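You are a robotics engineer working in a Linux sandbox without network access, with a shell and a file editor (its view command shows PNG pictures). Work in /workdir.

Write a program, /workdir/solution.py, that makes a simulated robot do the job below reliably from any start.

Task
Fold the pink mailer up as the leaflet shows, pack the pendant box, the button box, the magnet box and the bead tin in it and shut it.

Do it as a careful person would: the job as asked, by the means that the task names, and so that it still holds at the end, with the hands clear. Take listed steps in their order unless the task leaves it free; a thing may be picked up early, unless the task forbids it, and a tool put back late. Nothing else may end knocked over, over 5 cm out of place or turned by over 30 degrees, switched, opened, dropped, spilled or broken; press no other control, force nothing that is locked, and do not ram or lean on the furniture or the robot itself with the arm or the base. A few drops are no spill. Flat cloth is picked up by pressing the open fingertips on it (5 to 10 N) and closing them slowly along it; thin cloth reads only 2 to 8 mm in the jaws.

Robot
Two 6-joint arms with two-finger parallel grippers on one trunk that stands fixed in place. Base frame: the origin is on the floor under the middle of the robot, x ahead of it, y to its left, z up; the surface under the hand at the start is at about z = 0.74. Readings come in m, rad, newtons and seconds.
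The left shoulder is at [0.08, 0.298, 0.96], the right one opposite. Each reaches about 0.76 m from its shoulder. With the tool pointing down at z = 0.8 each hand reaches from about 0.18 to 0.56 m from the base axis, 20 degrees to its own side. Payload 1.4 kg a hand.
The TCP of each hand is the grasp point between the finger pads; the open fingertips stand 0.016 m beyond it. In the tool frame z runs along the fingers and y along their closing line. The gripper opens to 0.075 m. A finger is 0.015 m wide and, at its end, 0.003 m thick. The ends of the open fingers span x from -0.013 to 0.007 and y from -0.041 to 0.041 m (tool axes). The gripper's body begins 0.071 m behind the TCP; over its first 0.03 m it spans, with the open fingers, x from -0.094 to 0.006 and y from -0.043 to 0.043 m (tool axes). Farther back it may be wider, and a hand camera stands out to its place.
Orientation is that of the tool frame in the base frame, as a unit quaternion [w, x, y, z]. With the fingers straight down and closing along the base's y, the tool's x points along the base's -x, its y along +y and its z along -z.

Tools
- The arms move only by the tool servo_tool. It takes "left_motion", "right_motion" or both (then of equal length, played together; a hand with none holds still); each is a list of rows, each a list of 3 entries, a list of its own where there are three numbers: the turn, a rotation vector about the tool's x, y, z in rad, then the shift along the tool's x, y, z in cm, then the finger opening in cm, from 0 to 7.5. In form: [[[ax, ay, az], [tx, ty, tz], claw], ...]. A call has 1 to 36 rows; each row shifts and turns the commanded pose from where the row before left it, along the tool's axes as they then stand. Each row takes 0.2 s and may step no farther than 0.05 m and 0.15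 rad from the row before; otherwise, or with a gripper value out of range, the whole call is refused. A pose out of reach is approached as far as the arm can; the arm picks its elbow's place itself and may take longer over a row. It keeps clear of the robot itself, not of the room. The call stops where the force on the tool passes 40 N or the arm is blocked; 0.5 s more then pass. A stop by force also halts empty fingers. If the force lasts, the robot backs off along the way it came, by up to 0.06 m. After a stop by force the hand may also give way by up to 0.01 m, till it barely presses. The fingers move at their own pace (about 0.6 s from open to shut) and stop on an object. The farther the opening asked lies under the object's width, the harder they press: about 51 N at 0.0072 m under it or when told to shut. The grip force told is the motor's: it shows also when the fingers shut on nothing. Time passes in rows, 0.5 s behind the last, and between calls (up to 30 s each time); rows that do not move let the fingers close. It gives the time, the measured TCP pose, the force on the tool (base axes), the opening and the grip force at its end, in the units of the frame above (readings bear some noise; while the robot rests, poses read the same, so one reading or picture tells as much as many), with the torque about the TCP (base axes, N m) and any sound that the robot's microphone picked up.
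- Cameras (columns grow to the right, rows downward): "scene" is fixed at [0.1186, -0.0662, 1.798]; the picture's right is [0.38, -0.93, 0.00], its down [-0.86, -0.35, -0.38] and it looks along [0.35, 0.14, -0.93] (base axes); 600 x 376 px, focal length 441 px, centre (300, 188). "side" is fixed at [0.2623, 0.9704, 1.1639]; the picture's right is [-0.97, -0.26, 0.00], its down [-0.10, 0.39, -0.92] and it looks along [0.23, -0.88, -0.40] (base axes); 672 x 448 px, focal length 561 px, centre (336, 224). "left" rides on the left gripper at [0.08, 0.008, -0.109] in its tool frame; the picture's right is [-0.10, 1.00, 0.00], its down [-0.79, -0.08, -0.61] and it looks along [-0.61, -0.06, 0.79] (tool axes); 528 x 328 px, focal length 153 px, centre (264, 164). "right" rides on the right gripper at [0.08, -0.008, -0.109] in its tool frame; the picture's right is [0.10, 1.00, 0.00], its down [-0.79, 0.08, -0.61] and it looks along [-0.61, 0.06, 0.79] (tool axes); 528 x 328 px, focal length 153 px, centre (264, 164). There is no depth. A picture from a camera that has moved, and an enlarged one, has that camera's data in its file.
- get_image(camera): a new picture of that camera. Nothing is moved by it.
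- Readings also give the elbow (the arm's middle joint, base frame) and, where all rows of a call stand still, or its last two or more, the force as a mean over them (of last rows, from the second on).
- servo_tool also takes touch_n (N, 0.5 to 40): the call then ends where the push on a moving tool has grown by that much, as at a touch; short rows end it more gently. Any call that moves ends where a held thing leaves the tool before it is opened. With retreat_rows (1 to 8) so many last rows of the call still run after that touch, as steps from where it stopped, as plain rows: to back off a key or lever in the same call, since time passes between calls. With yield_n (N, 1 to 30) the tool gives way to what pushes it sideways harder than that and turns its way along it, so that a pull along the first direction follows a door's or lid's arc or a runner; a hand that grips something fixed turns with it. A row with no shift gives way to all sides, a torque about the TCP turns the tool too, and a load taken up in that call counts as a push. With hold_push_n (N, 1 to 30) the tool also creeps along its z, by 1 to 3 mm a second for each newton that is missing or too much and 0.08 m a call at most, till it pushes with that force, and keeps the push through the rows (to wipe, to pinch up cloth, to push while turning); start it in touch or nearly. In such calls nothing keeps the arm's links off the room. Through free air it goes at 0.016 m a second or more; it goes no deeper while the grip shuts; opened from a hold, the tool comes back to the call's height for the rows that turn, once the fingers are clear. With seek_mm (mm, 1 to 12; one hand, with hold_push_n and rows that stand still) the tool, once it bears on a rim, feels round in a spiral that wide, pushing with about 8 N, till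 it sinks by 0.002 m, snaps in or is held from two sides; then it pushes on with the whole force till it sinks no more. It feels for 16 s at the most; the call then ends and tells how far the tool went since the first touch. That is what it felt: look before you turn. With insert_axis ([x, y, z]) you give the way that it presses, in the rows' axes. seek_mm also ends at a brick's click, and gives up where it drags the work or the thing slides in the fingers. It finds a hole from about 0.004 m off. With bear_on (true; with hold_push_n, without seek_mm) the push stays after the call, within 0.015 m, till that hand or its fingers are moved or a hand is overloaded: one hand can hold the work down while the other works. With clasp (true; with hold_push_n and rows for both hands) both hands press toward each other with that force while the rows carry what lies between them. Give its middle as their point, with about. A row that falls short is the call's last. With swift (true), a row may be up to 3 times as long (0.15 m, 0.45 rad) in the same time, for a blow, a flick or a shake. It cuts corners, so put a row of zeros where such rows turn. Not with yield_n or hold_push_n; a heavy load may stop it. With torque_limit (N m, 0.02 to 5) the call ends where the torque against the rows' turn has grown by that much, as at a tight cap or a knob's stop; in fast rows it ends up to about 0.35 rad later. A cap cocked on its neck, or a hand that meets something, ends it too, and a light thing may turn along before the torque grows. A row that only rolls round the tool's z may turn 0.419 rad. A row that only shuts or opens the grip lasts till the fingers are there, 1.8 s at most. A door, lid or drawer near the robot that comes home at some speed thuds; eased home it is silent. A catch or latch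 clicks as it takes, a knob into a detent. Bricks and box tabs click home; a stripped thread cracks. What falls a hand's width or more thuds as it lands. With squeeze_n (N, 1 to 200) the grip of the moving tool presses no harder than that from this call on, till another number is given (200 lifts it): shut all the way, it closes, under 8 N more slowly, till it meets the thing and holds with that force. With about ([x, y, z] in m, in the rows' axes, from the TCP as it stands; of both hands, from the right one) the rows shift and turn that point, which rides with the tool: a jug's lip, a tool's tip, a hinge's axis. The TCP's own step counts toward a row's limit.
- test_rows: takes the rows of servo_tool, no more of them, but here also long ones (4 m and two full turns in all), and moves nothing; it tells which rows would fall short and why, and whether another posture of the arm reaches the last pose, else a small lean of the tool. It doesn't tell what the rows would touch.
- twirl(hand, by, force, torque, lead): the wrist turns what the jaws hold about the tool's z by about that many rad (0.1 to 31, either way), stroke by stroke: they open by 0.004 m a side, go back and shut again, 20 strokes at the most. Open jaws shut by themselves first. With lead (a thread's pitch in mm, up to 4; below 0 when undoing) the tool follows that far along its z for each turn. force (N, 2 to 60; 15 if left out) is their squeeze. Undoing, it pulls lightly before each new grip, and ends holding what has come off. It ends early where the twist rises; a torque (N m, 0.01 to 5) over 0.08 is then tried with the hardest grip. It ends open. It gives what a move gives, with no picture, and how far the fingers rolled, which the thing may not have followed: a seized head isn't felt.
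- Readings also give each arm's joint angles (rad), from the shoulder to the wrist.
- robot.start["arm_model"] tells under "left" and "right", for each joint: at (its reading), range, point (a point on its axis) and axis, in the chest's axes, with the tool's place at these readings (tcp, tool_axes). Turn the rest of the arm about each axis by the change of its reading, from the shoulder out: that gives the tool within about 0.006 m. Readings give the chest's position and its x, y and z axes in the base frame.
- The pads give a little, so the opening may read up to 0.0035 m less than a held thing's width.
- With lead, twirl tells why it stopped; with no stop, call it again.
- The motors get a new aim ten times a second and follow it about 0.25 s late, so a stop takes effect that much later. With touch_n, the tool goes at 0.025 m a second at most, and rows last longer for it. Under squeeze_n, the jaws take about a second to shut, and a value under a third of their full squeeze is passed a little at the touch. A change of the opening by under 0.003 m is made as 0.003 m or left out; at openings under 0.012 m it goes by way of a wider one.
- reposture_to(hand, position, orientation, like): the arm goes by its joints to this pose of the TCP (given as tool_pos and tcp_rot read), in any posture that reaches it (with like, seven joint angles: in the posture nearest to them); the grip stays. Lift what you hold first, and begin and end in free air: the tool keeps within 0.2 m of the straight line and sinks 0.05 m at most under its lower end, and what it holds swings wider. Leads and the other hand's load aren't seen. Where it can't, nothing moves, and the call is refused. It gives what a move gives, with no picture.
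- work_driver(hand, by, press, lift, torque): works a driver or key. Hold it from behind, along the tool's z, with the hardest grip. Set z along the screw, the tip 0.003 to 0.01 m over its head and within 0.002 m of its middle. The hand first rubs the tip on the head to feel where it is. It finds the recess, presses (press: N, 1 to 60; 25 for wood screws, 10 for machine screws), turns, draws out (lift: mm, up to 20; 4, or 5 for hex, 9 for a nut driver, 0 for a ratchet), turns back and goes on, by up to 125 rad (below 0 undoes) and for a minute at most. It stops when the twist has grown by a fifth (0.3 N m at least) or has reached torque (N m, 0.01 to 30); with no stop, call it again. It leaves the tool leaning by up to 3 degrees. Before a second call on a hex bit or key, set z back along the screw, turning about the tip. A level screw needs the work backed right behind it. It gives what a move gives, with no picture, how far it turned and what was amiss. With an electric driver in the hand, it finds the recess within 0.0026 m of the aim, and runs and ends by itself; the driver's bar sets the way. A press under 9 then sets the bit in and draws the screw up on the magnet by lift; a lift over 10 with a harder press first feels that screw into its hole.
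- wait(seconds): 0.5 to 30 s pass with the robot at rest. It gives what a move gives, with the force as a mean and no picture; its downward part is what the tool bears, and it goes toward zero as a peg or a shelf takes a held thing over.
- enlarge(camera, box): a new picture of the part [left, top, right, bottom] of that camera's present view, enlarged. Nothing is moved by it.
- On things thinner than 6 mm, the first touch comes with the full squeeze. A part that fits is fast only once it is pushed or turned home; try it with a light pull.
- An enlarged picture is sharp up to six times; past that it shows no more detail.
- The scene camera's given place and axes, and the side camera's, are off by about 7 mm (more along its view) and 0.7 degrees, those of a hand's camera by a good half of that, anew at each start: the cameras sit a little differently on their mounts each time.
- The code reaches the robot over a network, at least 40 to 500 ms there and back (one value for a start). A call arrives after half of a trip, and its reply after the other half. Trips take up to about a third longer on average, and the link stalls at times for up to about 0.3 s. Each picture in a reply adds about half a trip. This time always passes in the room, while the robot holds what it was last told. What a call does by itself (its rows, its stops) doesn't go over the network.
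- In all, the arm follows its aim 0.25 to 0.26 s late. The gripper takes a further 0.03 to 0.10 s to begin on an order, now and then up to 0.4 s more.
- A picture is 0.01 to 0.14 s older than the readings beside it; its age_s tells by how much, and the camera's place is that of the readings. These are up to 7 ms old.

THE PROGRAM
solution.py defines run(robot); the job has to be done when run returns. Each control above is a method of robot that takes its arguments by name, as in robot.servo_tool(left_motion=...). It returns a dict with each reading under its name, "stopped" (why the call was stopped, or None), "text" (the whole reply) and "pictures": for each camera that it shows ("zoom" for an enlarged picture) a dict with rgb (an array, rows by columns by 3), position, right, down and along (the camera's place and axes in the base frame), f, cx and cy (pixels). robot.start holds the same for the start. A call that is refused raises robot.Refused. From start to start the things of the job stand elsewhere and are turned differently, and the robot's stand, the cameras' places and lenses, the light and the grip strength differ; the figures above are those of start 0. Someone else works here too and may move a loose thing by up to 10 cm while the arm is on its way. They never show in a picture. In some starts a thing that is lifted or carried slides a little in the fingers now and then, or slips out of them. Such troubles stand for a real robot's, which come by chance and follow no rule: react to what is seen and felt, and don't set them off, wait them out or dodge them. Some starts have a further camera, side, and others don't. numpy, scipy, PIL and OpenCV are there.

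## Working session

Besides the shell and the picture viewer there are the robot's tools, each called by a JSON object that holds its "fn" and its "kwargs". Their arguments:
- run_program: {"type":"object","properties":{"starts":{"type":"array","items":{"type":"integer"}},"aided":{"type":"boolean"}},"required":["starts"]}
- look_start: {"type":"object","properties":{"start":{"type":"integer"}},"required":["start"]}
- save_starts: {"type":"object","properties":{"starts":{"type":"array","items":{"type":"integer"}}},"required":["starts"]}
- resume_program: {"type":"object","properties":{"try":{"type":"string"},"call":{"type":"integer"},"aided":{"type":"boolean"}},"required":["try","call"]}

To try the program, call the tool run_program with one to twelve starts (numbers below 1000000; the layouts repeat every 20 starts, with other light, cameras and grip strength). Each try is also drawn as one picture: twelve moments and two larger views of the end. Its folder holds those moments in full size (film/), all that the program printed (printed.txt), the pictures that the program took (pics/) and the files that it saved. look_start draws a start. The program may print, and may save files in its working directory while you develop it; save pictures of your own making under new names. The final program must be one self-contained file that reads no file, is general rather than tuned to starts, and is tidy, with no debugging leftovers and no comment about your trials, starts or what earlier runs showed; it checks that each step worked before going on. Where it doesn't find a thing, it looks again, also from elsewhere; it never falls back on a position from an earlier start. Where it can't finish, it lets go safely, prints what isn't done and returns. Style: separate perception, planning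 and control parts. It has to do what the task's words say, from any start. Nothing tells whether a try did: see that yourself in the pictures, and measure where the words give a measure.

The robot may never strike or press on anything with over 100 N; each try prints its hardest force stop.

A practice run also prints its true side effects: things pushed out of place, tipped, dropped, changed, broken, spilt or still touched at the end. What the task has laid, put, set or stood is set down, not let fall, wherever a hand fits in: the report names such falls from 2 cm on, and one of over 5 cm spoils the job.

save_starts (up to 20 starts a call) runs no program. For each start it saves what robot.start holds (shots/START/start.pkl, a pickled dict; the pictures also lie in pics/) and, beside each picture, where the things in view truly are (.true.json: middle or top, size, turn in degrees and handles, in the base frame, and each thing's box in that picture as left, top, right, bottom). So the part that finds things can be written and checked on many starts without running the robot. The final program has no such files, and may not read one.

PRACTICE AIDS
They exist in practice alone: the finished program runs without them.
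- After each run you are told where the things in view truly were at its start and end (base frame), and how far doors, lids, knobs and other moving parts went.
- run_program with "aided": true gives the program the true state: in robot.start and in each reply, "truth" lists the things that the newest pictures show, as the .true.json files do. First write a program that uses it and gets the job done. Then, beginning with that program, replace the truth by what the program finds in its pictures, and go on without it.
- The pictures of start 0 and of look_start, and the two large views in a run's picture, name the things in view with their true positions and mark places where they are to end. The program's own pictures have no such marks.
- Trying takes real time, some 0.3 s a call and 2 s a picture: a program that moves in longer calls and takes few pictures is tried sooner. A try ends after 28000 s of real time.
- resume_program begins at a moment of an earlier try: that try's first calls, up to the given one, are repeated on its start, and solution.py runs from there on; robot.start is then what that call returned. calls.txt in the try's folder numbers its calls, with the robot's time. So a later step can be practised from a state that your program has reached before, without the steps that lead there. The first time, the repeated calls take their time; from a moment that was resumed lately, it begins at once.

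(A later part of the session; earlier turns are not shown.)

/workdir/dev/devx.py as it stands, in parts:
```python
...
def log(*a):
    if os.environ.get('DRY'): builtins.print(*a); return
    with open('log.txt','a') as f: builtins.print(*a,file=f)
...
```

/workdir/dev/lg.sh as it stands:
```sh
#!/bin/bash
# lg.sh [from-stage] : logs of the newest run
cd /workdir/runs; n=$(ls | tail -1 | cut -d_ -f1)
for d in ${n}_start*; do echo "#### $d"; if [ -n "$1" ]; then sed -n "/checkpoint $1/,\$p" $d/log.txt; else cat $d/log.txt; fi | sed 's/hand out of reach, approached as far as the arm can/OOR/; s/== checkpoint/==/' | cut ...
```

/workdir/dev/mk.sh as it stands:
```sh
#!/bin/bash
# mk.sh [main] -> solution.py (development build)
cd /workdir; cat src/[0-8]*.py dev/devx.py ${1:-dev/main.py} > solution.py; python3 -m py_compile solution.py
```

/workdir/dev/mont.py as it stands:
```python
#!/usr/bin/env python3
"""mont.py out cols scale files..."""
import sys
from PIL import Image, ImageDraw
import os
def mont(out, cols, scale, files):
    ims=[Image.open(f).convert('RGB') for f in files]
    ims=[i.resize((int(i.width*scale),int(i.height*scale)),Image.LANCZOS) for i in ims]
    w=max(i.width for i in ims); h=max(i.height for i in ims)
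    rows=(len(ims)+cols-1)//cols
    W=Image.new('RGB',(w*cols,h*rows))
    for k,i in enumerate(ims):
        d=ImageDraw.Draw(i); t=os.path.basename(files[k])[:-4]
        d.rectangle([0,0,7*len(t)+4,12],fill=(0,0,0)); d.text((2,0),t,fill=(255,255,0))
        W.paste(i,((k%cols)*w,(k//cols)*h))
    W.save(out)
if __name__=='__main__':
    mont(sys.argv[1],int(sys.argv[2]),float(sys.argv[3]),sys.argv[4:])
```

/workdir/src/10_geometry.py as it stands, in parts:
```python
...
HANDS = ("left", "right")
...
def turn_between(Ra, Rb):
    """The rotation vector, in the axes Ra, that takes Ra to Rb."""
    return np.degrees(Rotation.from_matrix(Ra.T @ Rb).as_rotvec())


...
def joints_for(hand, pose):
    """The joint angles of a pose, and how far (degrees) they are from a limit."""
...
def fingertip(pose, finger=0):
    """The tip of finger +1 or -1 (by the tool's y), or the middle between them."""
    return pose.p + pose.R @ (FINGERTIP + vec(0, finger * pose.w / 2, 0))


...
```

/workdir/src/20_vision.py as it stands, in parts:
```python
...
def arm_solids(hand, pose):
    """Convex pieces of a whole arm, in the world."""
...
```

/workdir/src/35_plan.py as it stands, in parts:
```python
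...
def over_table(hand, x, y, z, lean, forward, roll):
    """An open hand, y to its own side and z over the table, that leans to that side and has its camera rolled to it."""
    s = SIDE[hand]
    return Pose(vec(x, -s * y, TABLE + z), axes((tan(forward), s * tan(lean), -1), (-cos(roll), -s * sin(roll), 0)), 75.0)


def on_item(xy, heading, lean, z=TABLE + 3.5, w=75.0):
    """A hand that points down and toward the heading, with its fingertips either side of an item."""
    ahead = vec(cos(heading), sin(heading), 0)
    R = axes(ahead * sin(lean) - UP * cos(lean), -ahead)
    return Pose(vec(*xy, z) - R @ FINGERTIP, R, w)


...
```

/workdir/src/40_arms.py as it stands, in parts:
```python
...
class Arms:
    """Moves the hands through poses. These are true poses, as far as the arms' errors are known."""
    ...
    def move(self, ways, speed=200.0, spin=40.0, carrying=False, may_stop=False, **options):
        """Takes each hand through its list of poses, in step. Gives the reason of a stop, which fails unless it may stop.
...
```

```bash
cd /workdir && grep -rhE "stand|trunk|itself|own body|pedestal" runs/*/log.txt runs/*/printed.txt 2>/dev/null | cut -c1-250 | sort | uniq -c | sort -rn | head -8; grep -rh "out of reach" runs/*/log.txt | cut -c1-250 | sed 's/\[[0-9]*\]//' | sort | uniq -c | sort -rn | head -8; python3 dev/mont.py pics/m.png 2 1.0 shots/6/pics/*side.png shots/11/pics/*side.png shots/15/pics/*scene.png shots/17/pics/*scene.png 2>&1 | tail -1; ls shots/*/pics/*side.png | tr '\n' ' '
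```

```text
      1    [99] hardest press of base, trunk or arm so far: 50 N
      1    [98] hardest press of base, trunk or arm so far: 50 N
      1    [97] hardest press of base, trunk or arm so far: 50 N
      1    [95] hardest press of base, trunk or arm so far: 50 N
      1    [94] hardest press of base, trunk or arm so far: 50 N
      1    [93] hardest press of base, trunk or arm so far: 50 N
      1    [92] hardest press of base, trunk or arm so far: 50 N
      1    [91] hardest press of base, trunk or arm so far: 50 N
      3     left hand out of reach, approached as far as the arm can: row 1 (row 1: the arm would meet the robot's body; short by 0.012 m and 0.0 rad)
      3     left hand out of reach, approached as far as the arm can: row 1 (row 1: the arm would meet the other arm; short by 0.012 m and 0.052 rad)
      3     left hand out of reach, approached as far as the arm can: row 1 (row 1: the arm would meet the other arm; short by 0.009 m and 0.017 rad)
      2     right hand out of reach, approached as far as the arm can: row 12 (row 12: the arm would meet the robot's body; short by 0.011 m and 0.0 rad)
      2     left hand out of reach, approached as far as the arm can: row 13 (row 13: the arm would meet the robot's body; short by 0.028 m and 0.0 rad)
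      2     left hand out of reach, approached as far as the arm can: row 1 (row 1: the arm would meet the robot's body; short by 0.015 m and 0.0 rad)
      2     left hand out of reach, approached as far as the arm can: row 1 (row 1: the arm would meet the robot's body; short by 0.014 m and 0.0 rad)
      2     left hand out of reach, approached as far as the arm can: row 1 (row 1: the arm would meet the robot's body; short by 0.011 m and 0.0 rad)
shots/0/pics/000_side.png shots/1/pics/000_side.png shots/10/pics/000_side.png shots/11/pics/000_side.png shots/12/pics/000_side.png shots/13/pics/000_side.png shots/14/pics/000_side.png shots/15/pics/000_side.png shots/16/pics/000_side.png shots/17/pics/000_side.png shots/18/pics/000_side.png shots/19/pics/000_side.png shots/2/pics/000_side.png shots/3/pics/000_side.png shots/4/pics/000_side.png shots/5/pics/000_side.png shots/6/pics/000_side.png shots/7/pics/000_side.png shots/8/pics/000_side.png shots/9/pics/000_side.png 
```

View /workdir/pics/m.png

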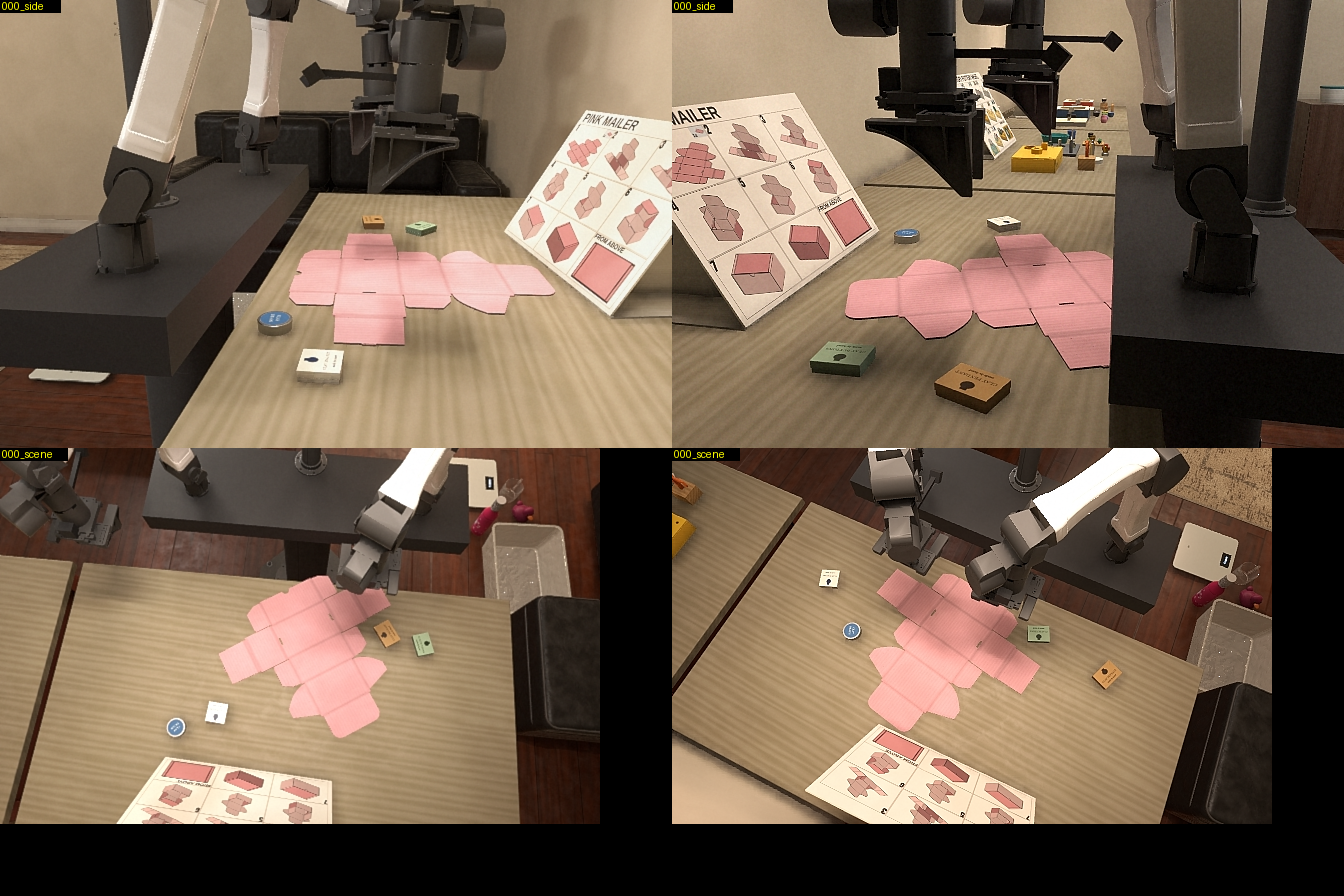

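```bash
cd /workdir && grep -l "hardest press of base" runs/*/log.txt | tr '\n' ' '; cat > dev/p1.py <<'E'
def run(robot):
    a=Arms(robot); out=[]
    a.move({h:[over_table(h,350,300,150,0,0,0)] for h in HANDS})
    for h,y in (('right',-218),('left',380)):
      for heading in (0,45,90,-45,-90):
        for lean in (0,13,26):
          for w in (75,):
            way=[a.told[h]]+[on_item((x,y),heading,lean,w=w) for x in range(400,150,-8)]
            rows=[[np.radians(turn_between(p.R,q.R)).tolist(),(p.R.T@(q.p-p.p)/10).tolist(),w/10] for p,q in zip(way,way[1:])]
            r=robot.test_rows(**{h+'_motion':rows}); t=r['text']; m=re.search(r'rows? (\d+)',t)
            k=int(m.group(1)) if m else len(rows)
            k=min(k,len(way)-1); pose=way[k]; pts=np.concatenate(arm_solids(h,pose)[4:]); low=pts[pts[:,2]<920]
            log(h,heading,lean,'x=%.0f'%fingertip(pose)[0],'ik %.0f'%joints_for(h,pose)[1],'minx',low[low[:,0].argmin()],'|',t[:130].replace('\n',' '))
E
dev/mk.sh dev/p1.py
```

```text
runs/030_start16/log.txt 
```

{"fn": "run_program", "kwargs": {"starts": [6], "aided": true}}

```text
start 6: the program ran to its end; ended at 19 s after 31 calls; force stops 0; side effects: none; picture: runs/056_start6/film.png
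truly, at the start (base frame, m): pink mailer middle [0.338, -0.009, 0.741], turned -88.0 degrees; pendant box middle [0.331, 0.31, 0.748], turned -82.0 degrees; pink mailer inside top [0.342, -0.008, 0.743], turned -88.0 degrees; button box middle [0.439, 0.269, 0.748], turned 50.0 degrees; magnet box middle [0.295, -0.321, 0.748], turned 90.0 degrees; bead tin middle [0.217, -0.218, 0.748], turned -86.0 degrees; pink mailer right wall top middle [0.345, -0.172, 0.741], turned to 0.0 degrees (shut 90.0, open 0.0); pink mailer right inner wall middle [0.347, -0.213, 0.741], turned to 0.0 degrees (shut 90.0, open 0.0); pink mailer left outer wall middle [0.332, 0.113, 0.741], turned to -0.0 degrees (shut 90.0, open 0.0); pink mailer left wall top middle [0.33, 0.155, 0.741], turned to 0.0 degrees (shut 90.0, open 0.0); pink mailer right outer wall middle [0.343, -0.13, 0.741], turned to -0.0 degrees (shut 90.0, open 0.0); pink mailer left front ear middle [0.245, 0.09, 0.741], turned to -0.0 degrees (shut 90.0, open 0.0); pink mailer left inner wall middle [0.329, 0.196, 0.741], turned to 0.0 degrees (shut 90.0, open 0.0); pink mailer right back ear middle [0.431, -0.107, 0.741], turned to 0.0 degrees (shut 90.0, open 0.0); pink mailer left back ear middle [0.422, 0.098, 0.741], turned to 0.0 degrees (shut 90.0, open 0.0); pink mailer right front ear middle [0.254, -0.115, 0.741], turned to -0.0 degrees (shut 90.0, open 0.0)
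truly, at the end (base frame, m): pink mailer middle [0.338, -0.009, 0.741], turned -88.0 degrees; pendant box middle [0.331, 0.31, 0.748], turned -82.0 degrees; pink mailer inside top [0.342, -0.008, 0.743], turned -88.0 degrees; button box middle [0.439, 0.269, 0.748], turned 50.0 degrees; magnet box middle [0.295, -0.321, 0.748], turned 90.0 degrees; bead tin middle [0.217, -0.218, 0.748], turned -86.0 degrees; pink mailer right inner wall middle [0.347, -0.213, 0.741], turned to 0.0 degrees (shut 90.0, open 0.0); pink mailer left inner wall middle [0.329, 0.196, 0.741], turned to 0.0 degrees (shut 90.0, open 0.0); pink mailer right wall top middle [0.345, -0.172, 0.741], turned to 0.0 degrees (shut 90.0, open 0.0); pink mailer left wall top middle [0.33, 0.155, 0.741], turned to 0.0 degrees (shut 90.0, open 0.0); pink mailer right outer wall middle [0.343, -0.13, 0.741], turned to -0.0 degrees (shut 90.0, open 0.0); pink mailer left outer wall middle [0.332, 0.113, 0.741], turned to -0.0 degrees (shut 90.0, open 0.0); pink mailer right back ear middle [0.431, -0.107, 0.741], turned to 0.0 degrees (shut 90.0, open 0.0); pink mailer right front ear middle [0.254, -0.115, 0.741], turned to -0.0 degrees (shut 90.0, open 0.0); pink mailer left back ear middle [0.422, 0.098, 0.741], turned to 0.0 degrees (shut 90.0, open 0.0); pink mailer left front ear middle [0.245, 0.09, 0.741], turned to -0.0 degrees (shut 90.0, open 0.0)
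truly, parts that move: pink mailer right wall top turns from 90 (shut) to 0 (open) degrees: 0 at the start, 0 to 0 on the way, 0 at the end; pink mailer right inner wall turns from 90 (shut) to 0 (open) degrees: 0 at the start, 0 to 0 on the way, 0 at the end; pink mailer left outer wall turns from 90 (shut) to 0 (open) degrees: -0 at the start, -0 to -0 on the way, -0 at the end; pink mailer left wall top turns from 90 (shut) to 0 (open) degrees: 0 at the start, 0 to 0 on the way, 0 at the end; pink mailer right outer wall turns from 90 (shut) to 0 (open) degrees: -0 at the start, -0 to -0 on the way, -0 at the end; pink mailer left front ear turns from 90 (shut) to 0 (open) degrees: -0 at the start, -0 to -0 on the way, -0 at the end; pink mailer left inner wall turns from 90 (shut) to 0 (open) degrees: 0 at the start, 0 to 0 on the way, 0 at the end; pink mailer right back ear turns from 90 (shut) to 0 (open) degrees: 0 at the start, 0 to 0 on the way, 0 at the end
```

```bash
cd /workdir && dev/lg.sh
```

```text
#### 056_start6
right 0 0 x=192 ik 22 minx [  88.  -240.   894.5] | right hand would fall short: row 27, 28, 29, 30, 31, 32 (row 27: the arm would meet the robot's body; short by 0.003 m and 0.0 rad
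right 0 13 x=288 ik 30 minx [ 152.7 -240.   867.2] | right hand would fall short: row 15, 16, 17, 18, 19, 20, 21, 22, 23, 24, 25, 26, 27, 28, 29, 30, 31, 32 (row 15: the arm would mee
right 0 26 x=304 ik 21 minx [ 144.3 -240.   833.6] | right hand would fall short: row 13, 14, 15, 16, 17, 18, 19, 20, 21, 22, 23, 24, 25, 26, 27, 28, 29, 30, 31, 32 (row 13: the arm w
right 45 0 x=208 ik 26 minx [ 130.2 -287.3  894.5] | right hand would fall short: row 25, 26, 27, 28, 29, 30, 31, 32 (row 25: the arm would meet the robot's body; short by 0.005 m and
right 45 13 x=248 ik 22 minx [ 148.1 -309.4  867.2] | right hand would fall short: row 20, 21, 22, 23, 24, 25, 26, 27, 28, 29, 30, 31, 32 (row 20: the arm would meet the robot's body; 
right 45 26 x=264 ik 13 minx [ 146.9 -326.7  833.6] | right hand would fall short: row 18, 19, 20, 21, 22, 23, 24, 25, 26, 27, 28, 29, 30, 31, 32 (row 18: the arm would meet the robot'
right 90 0 x=224 ik 25 minx [ 156.5 -223.   830.5] | right hand would fall short: row 23, 24, 25, 26, 27, 28, 29, 30, 31, 32 (row 23: the arm would meet the robot's body; short by 0.0
right 90 13 x=224 ik 18 minx [ 156.5 -242.4  827.1] | right hand would fall short: row 23, 24, 25, 26, 27, 28, 29, 30, 31, 32 (row 23: the arm would meet the robot's body; short by 0.0
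right 90 26 x=224 ik 14 minx [ 156.5 -260.6  819.5] | right hand would fall short: row 23, 24, 25, 26, 27, 28, 29, 30, 31, 32 (row 23: the arm would meet the robot's body; short by 0.0
right -45 0 x=208 ik 20 minx [ 118.9 -160.   894.5] | right hand would fall short: row 25, 26, 27, 28, 29, 30, 31, 32 (row 25: the arm would meet the robot's body; short by 0.004 m and
right -45 13 x=256 ik 25 minx [ 144.8 -137.9  867.2] | right hand would fall short: row 19, 20, 21, 22, 23, 24, 25, 26, 27, 28, 29, 30, 31, 32 (row 19: the arm would meet the robot's bo
right -45 26 x=280 ik 26 minx [ 151.5 -120.7  833.6] | right hand would fall short: row 16, 17, 18, 19, 20, 21, 22, 23, 24, 25, 26, 27, 28, 29, 30, 31, 32 (row 16: the arm would meet th
right -90 0 x=224 ik 16 minx [ 156.5 -213.   830.5] | right hand would fall short: row 23, 24, 25, 26, 27, 28, 29, 30, 31, 32 (row 23: the arm would meet the robot's body; short by 0.0
right -90 13 x=224 ik 2 minx [ 156.5 -193.6  827.1] | right hand would fall short: row 23, 24, 25, 26, 27, 28, 29, 30, 31, 32 (row 23: the arm would meet the robot's body; short by 0.0
right -90 26 x=296 ik -2 minx [ 228.5 -175.4  819.5] | right hand would fall short: row 14, 15, 16, 17, 18, 19, 20, 21, 22, 23, 24, 25, 26, 27, 28, 29, 30, 31, 32 (row 14: joint 6 at it
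left 0 0 x=184 ik 20 minx [ 80.  374.  894.5] | left hand would fall short: row 28, 29, 30, 31, 32 (row 28: the arm would meet the robot's body; short by 0.006 m and 0.0 rad; no 
left 0 13 x=288 ik 30 minx [152.7 374.  867.2] | left hand would fall short: row 15, 16, 17, 18, 19, 20, 21, 22, 23, 24, 25, 26, 27, 28, 29, 30, 31, 32 (row 15: the arm would meet
left 0 26 x=312 ik 22 minx [152.3 374.  833.6] | left hand would fall short: row 12, 13, 14, 15, 16, 17, 18, 19, 20, 21, 22, 23, 24, 25, 26, 27, 28, 29, 30, 31, 32 (row 12: the ar
left 45 0 x=208 ik 26 minx [118.9 322.  894.5] | left hand would fall short: row 25, 26, 27, 28, 29, 30, 31, 32 (row 25: the arm would meet the robot's body; short by 0.004 m and 
left 45 13 x=264 ik 25 minx [152.8 299.9 867.2] | left hand would fall short: row 18, 19, 20, 21, 22, 23, 24, 25, 26, 27, 28, 29, 30, 31, 32 (row 18: the arm would meet the robot's
left 45 26 x=280 ik 16 minx [151.5 282.7 833.6] | left hand would fall short: row 16, 17, 18, 19, 20, 21, 22, 23, 24, 25, 26, 27, 28, 29, 30, 31, 32 (row 16: the arm would meet the
left 90 0 x=224 ik 25 minx [156.5 375.  830.5] | left hand would fall short: row 23, 24, 25, 26, 27, 28, 29, 30, 31, 32 (row 23: the arm would meet the robot's body; short by 0.00
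left 90 13 x=224 ik 18 minx [156.5 355.6 827.1] | left hand would fall short: row 23, 24, 25, 26, 27, 28, 29, 30, 31, 32 (row 23: the arm would meet the robot's body; short by 0.00
left 90 26 x=224 ik 14 minx [156.5 337.4 819.5] | left hand would fall short: row 23, 24, 25, 26, 27, 28, 29, 30, 31, 32 (row 23: the arm would meet the robot's body; short by 0.00
left -45 0 x=208 ik 20 minx [130.2 449.3 894.5] | left hand would fall short: row 25, 26, 27, 28, 29, 30, 31, 32 (row 25: the arm would meet the robot's body; short by 0.005 m and 
left -45 13 x=216 ik 17 minx [116.1 471.4 867.2] | left hand would fall short: row 24, 25, 26, 27, 28, 29, 30, 31, 32 (row 24: the arm would meet the robot's body; short by 0.008 m 
left -45 26 x=232 ik 17 minx [114.9 488.7 833.6] | left hand would fall short: row 22, 23, 24, 25, 26, 27, 28, 29, 30, 31, 32 (row 22: the arm would meet the robot's body; short by 
left -90 0 x=224 ik 16 minx [156.5 385.  830.5] | left hand would fall short: row 23, 24, 25, 26, 27, 28, 29, 30, 31, 32 (row 23: the arm would meet the robot's body; short by 0.00
left -90 13 x=224 ik 3 minx [156.5 404.4 827.1] | left hand would fall short: row 23, 24, 25, 26, 27, 28, 29, 30, 31, 32 (row 23: the arm would meet the robot's body; short by 0.00
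left -90 26 x=296 ik -1 minx [228.5 422.6 819.5] | left hand would fall short: row 14, 15, 16, 17, 18, 19, 20, 21, 22, 23, 24, 25, 26, 27, 28, 29, 30, 31, 32 (row 14: joint 6 at its
```

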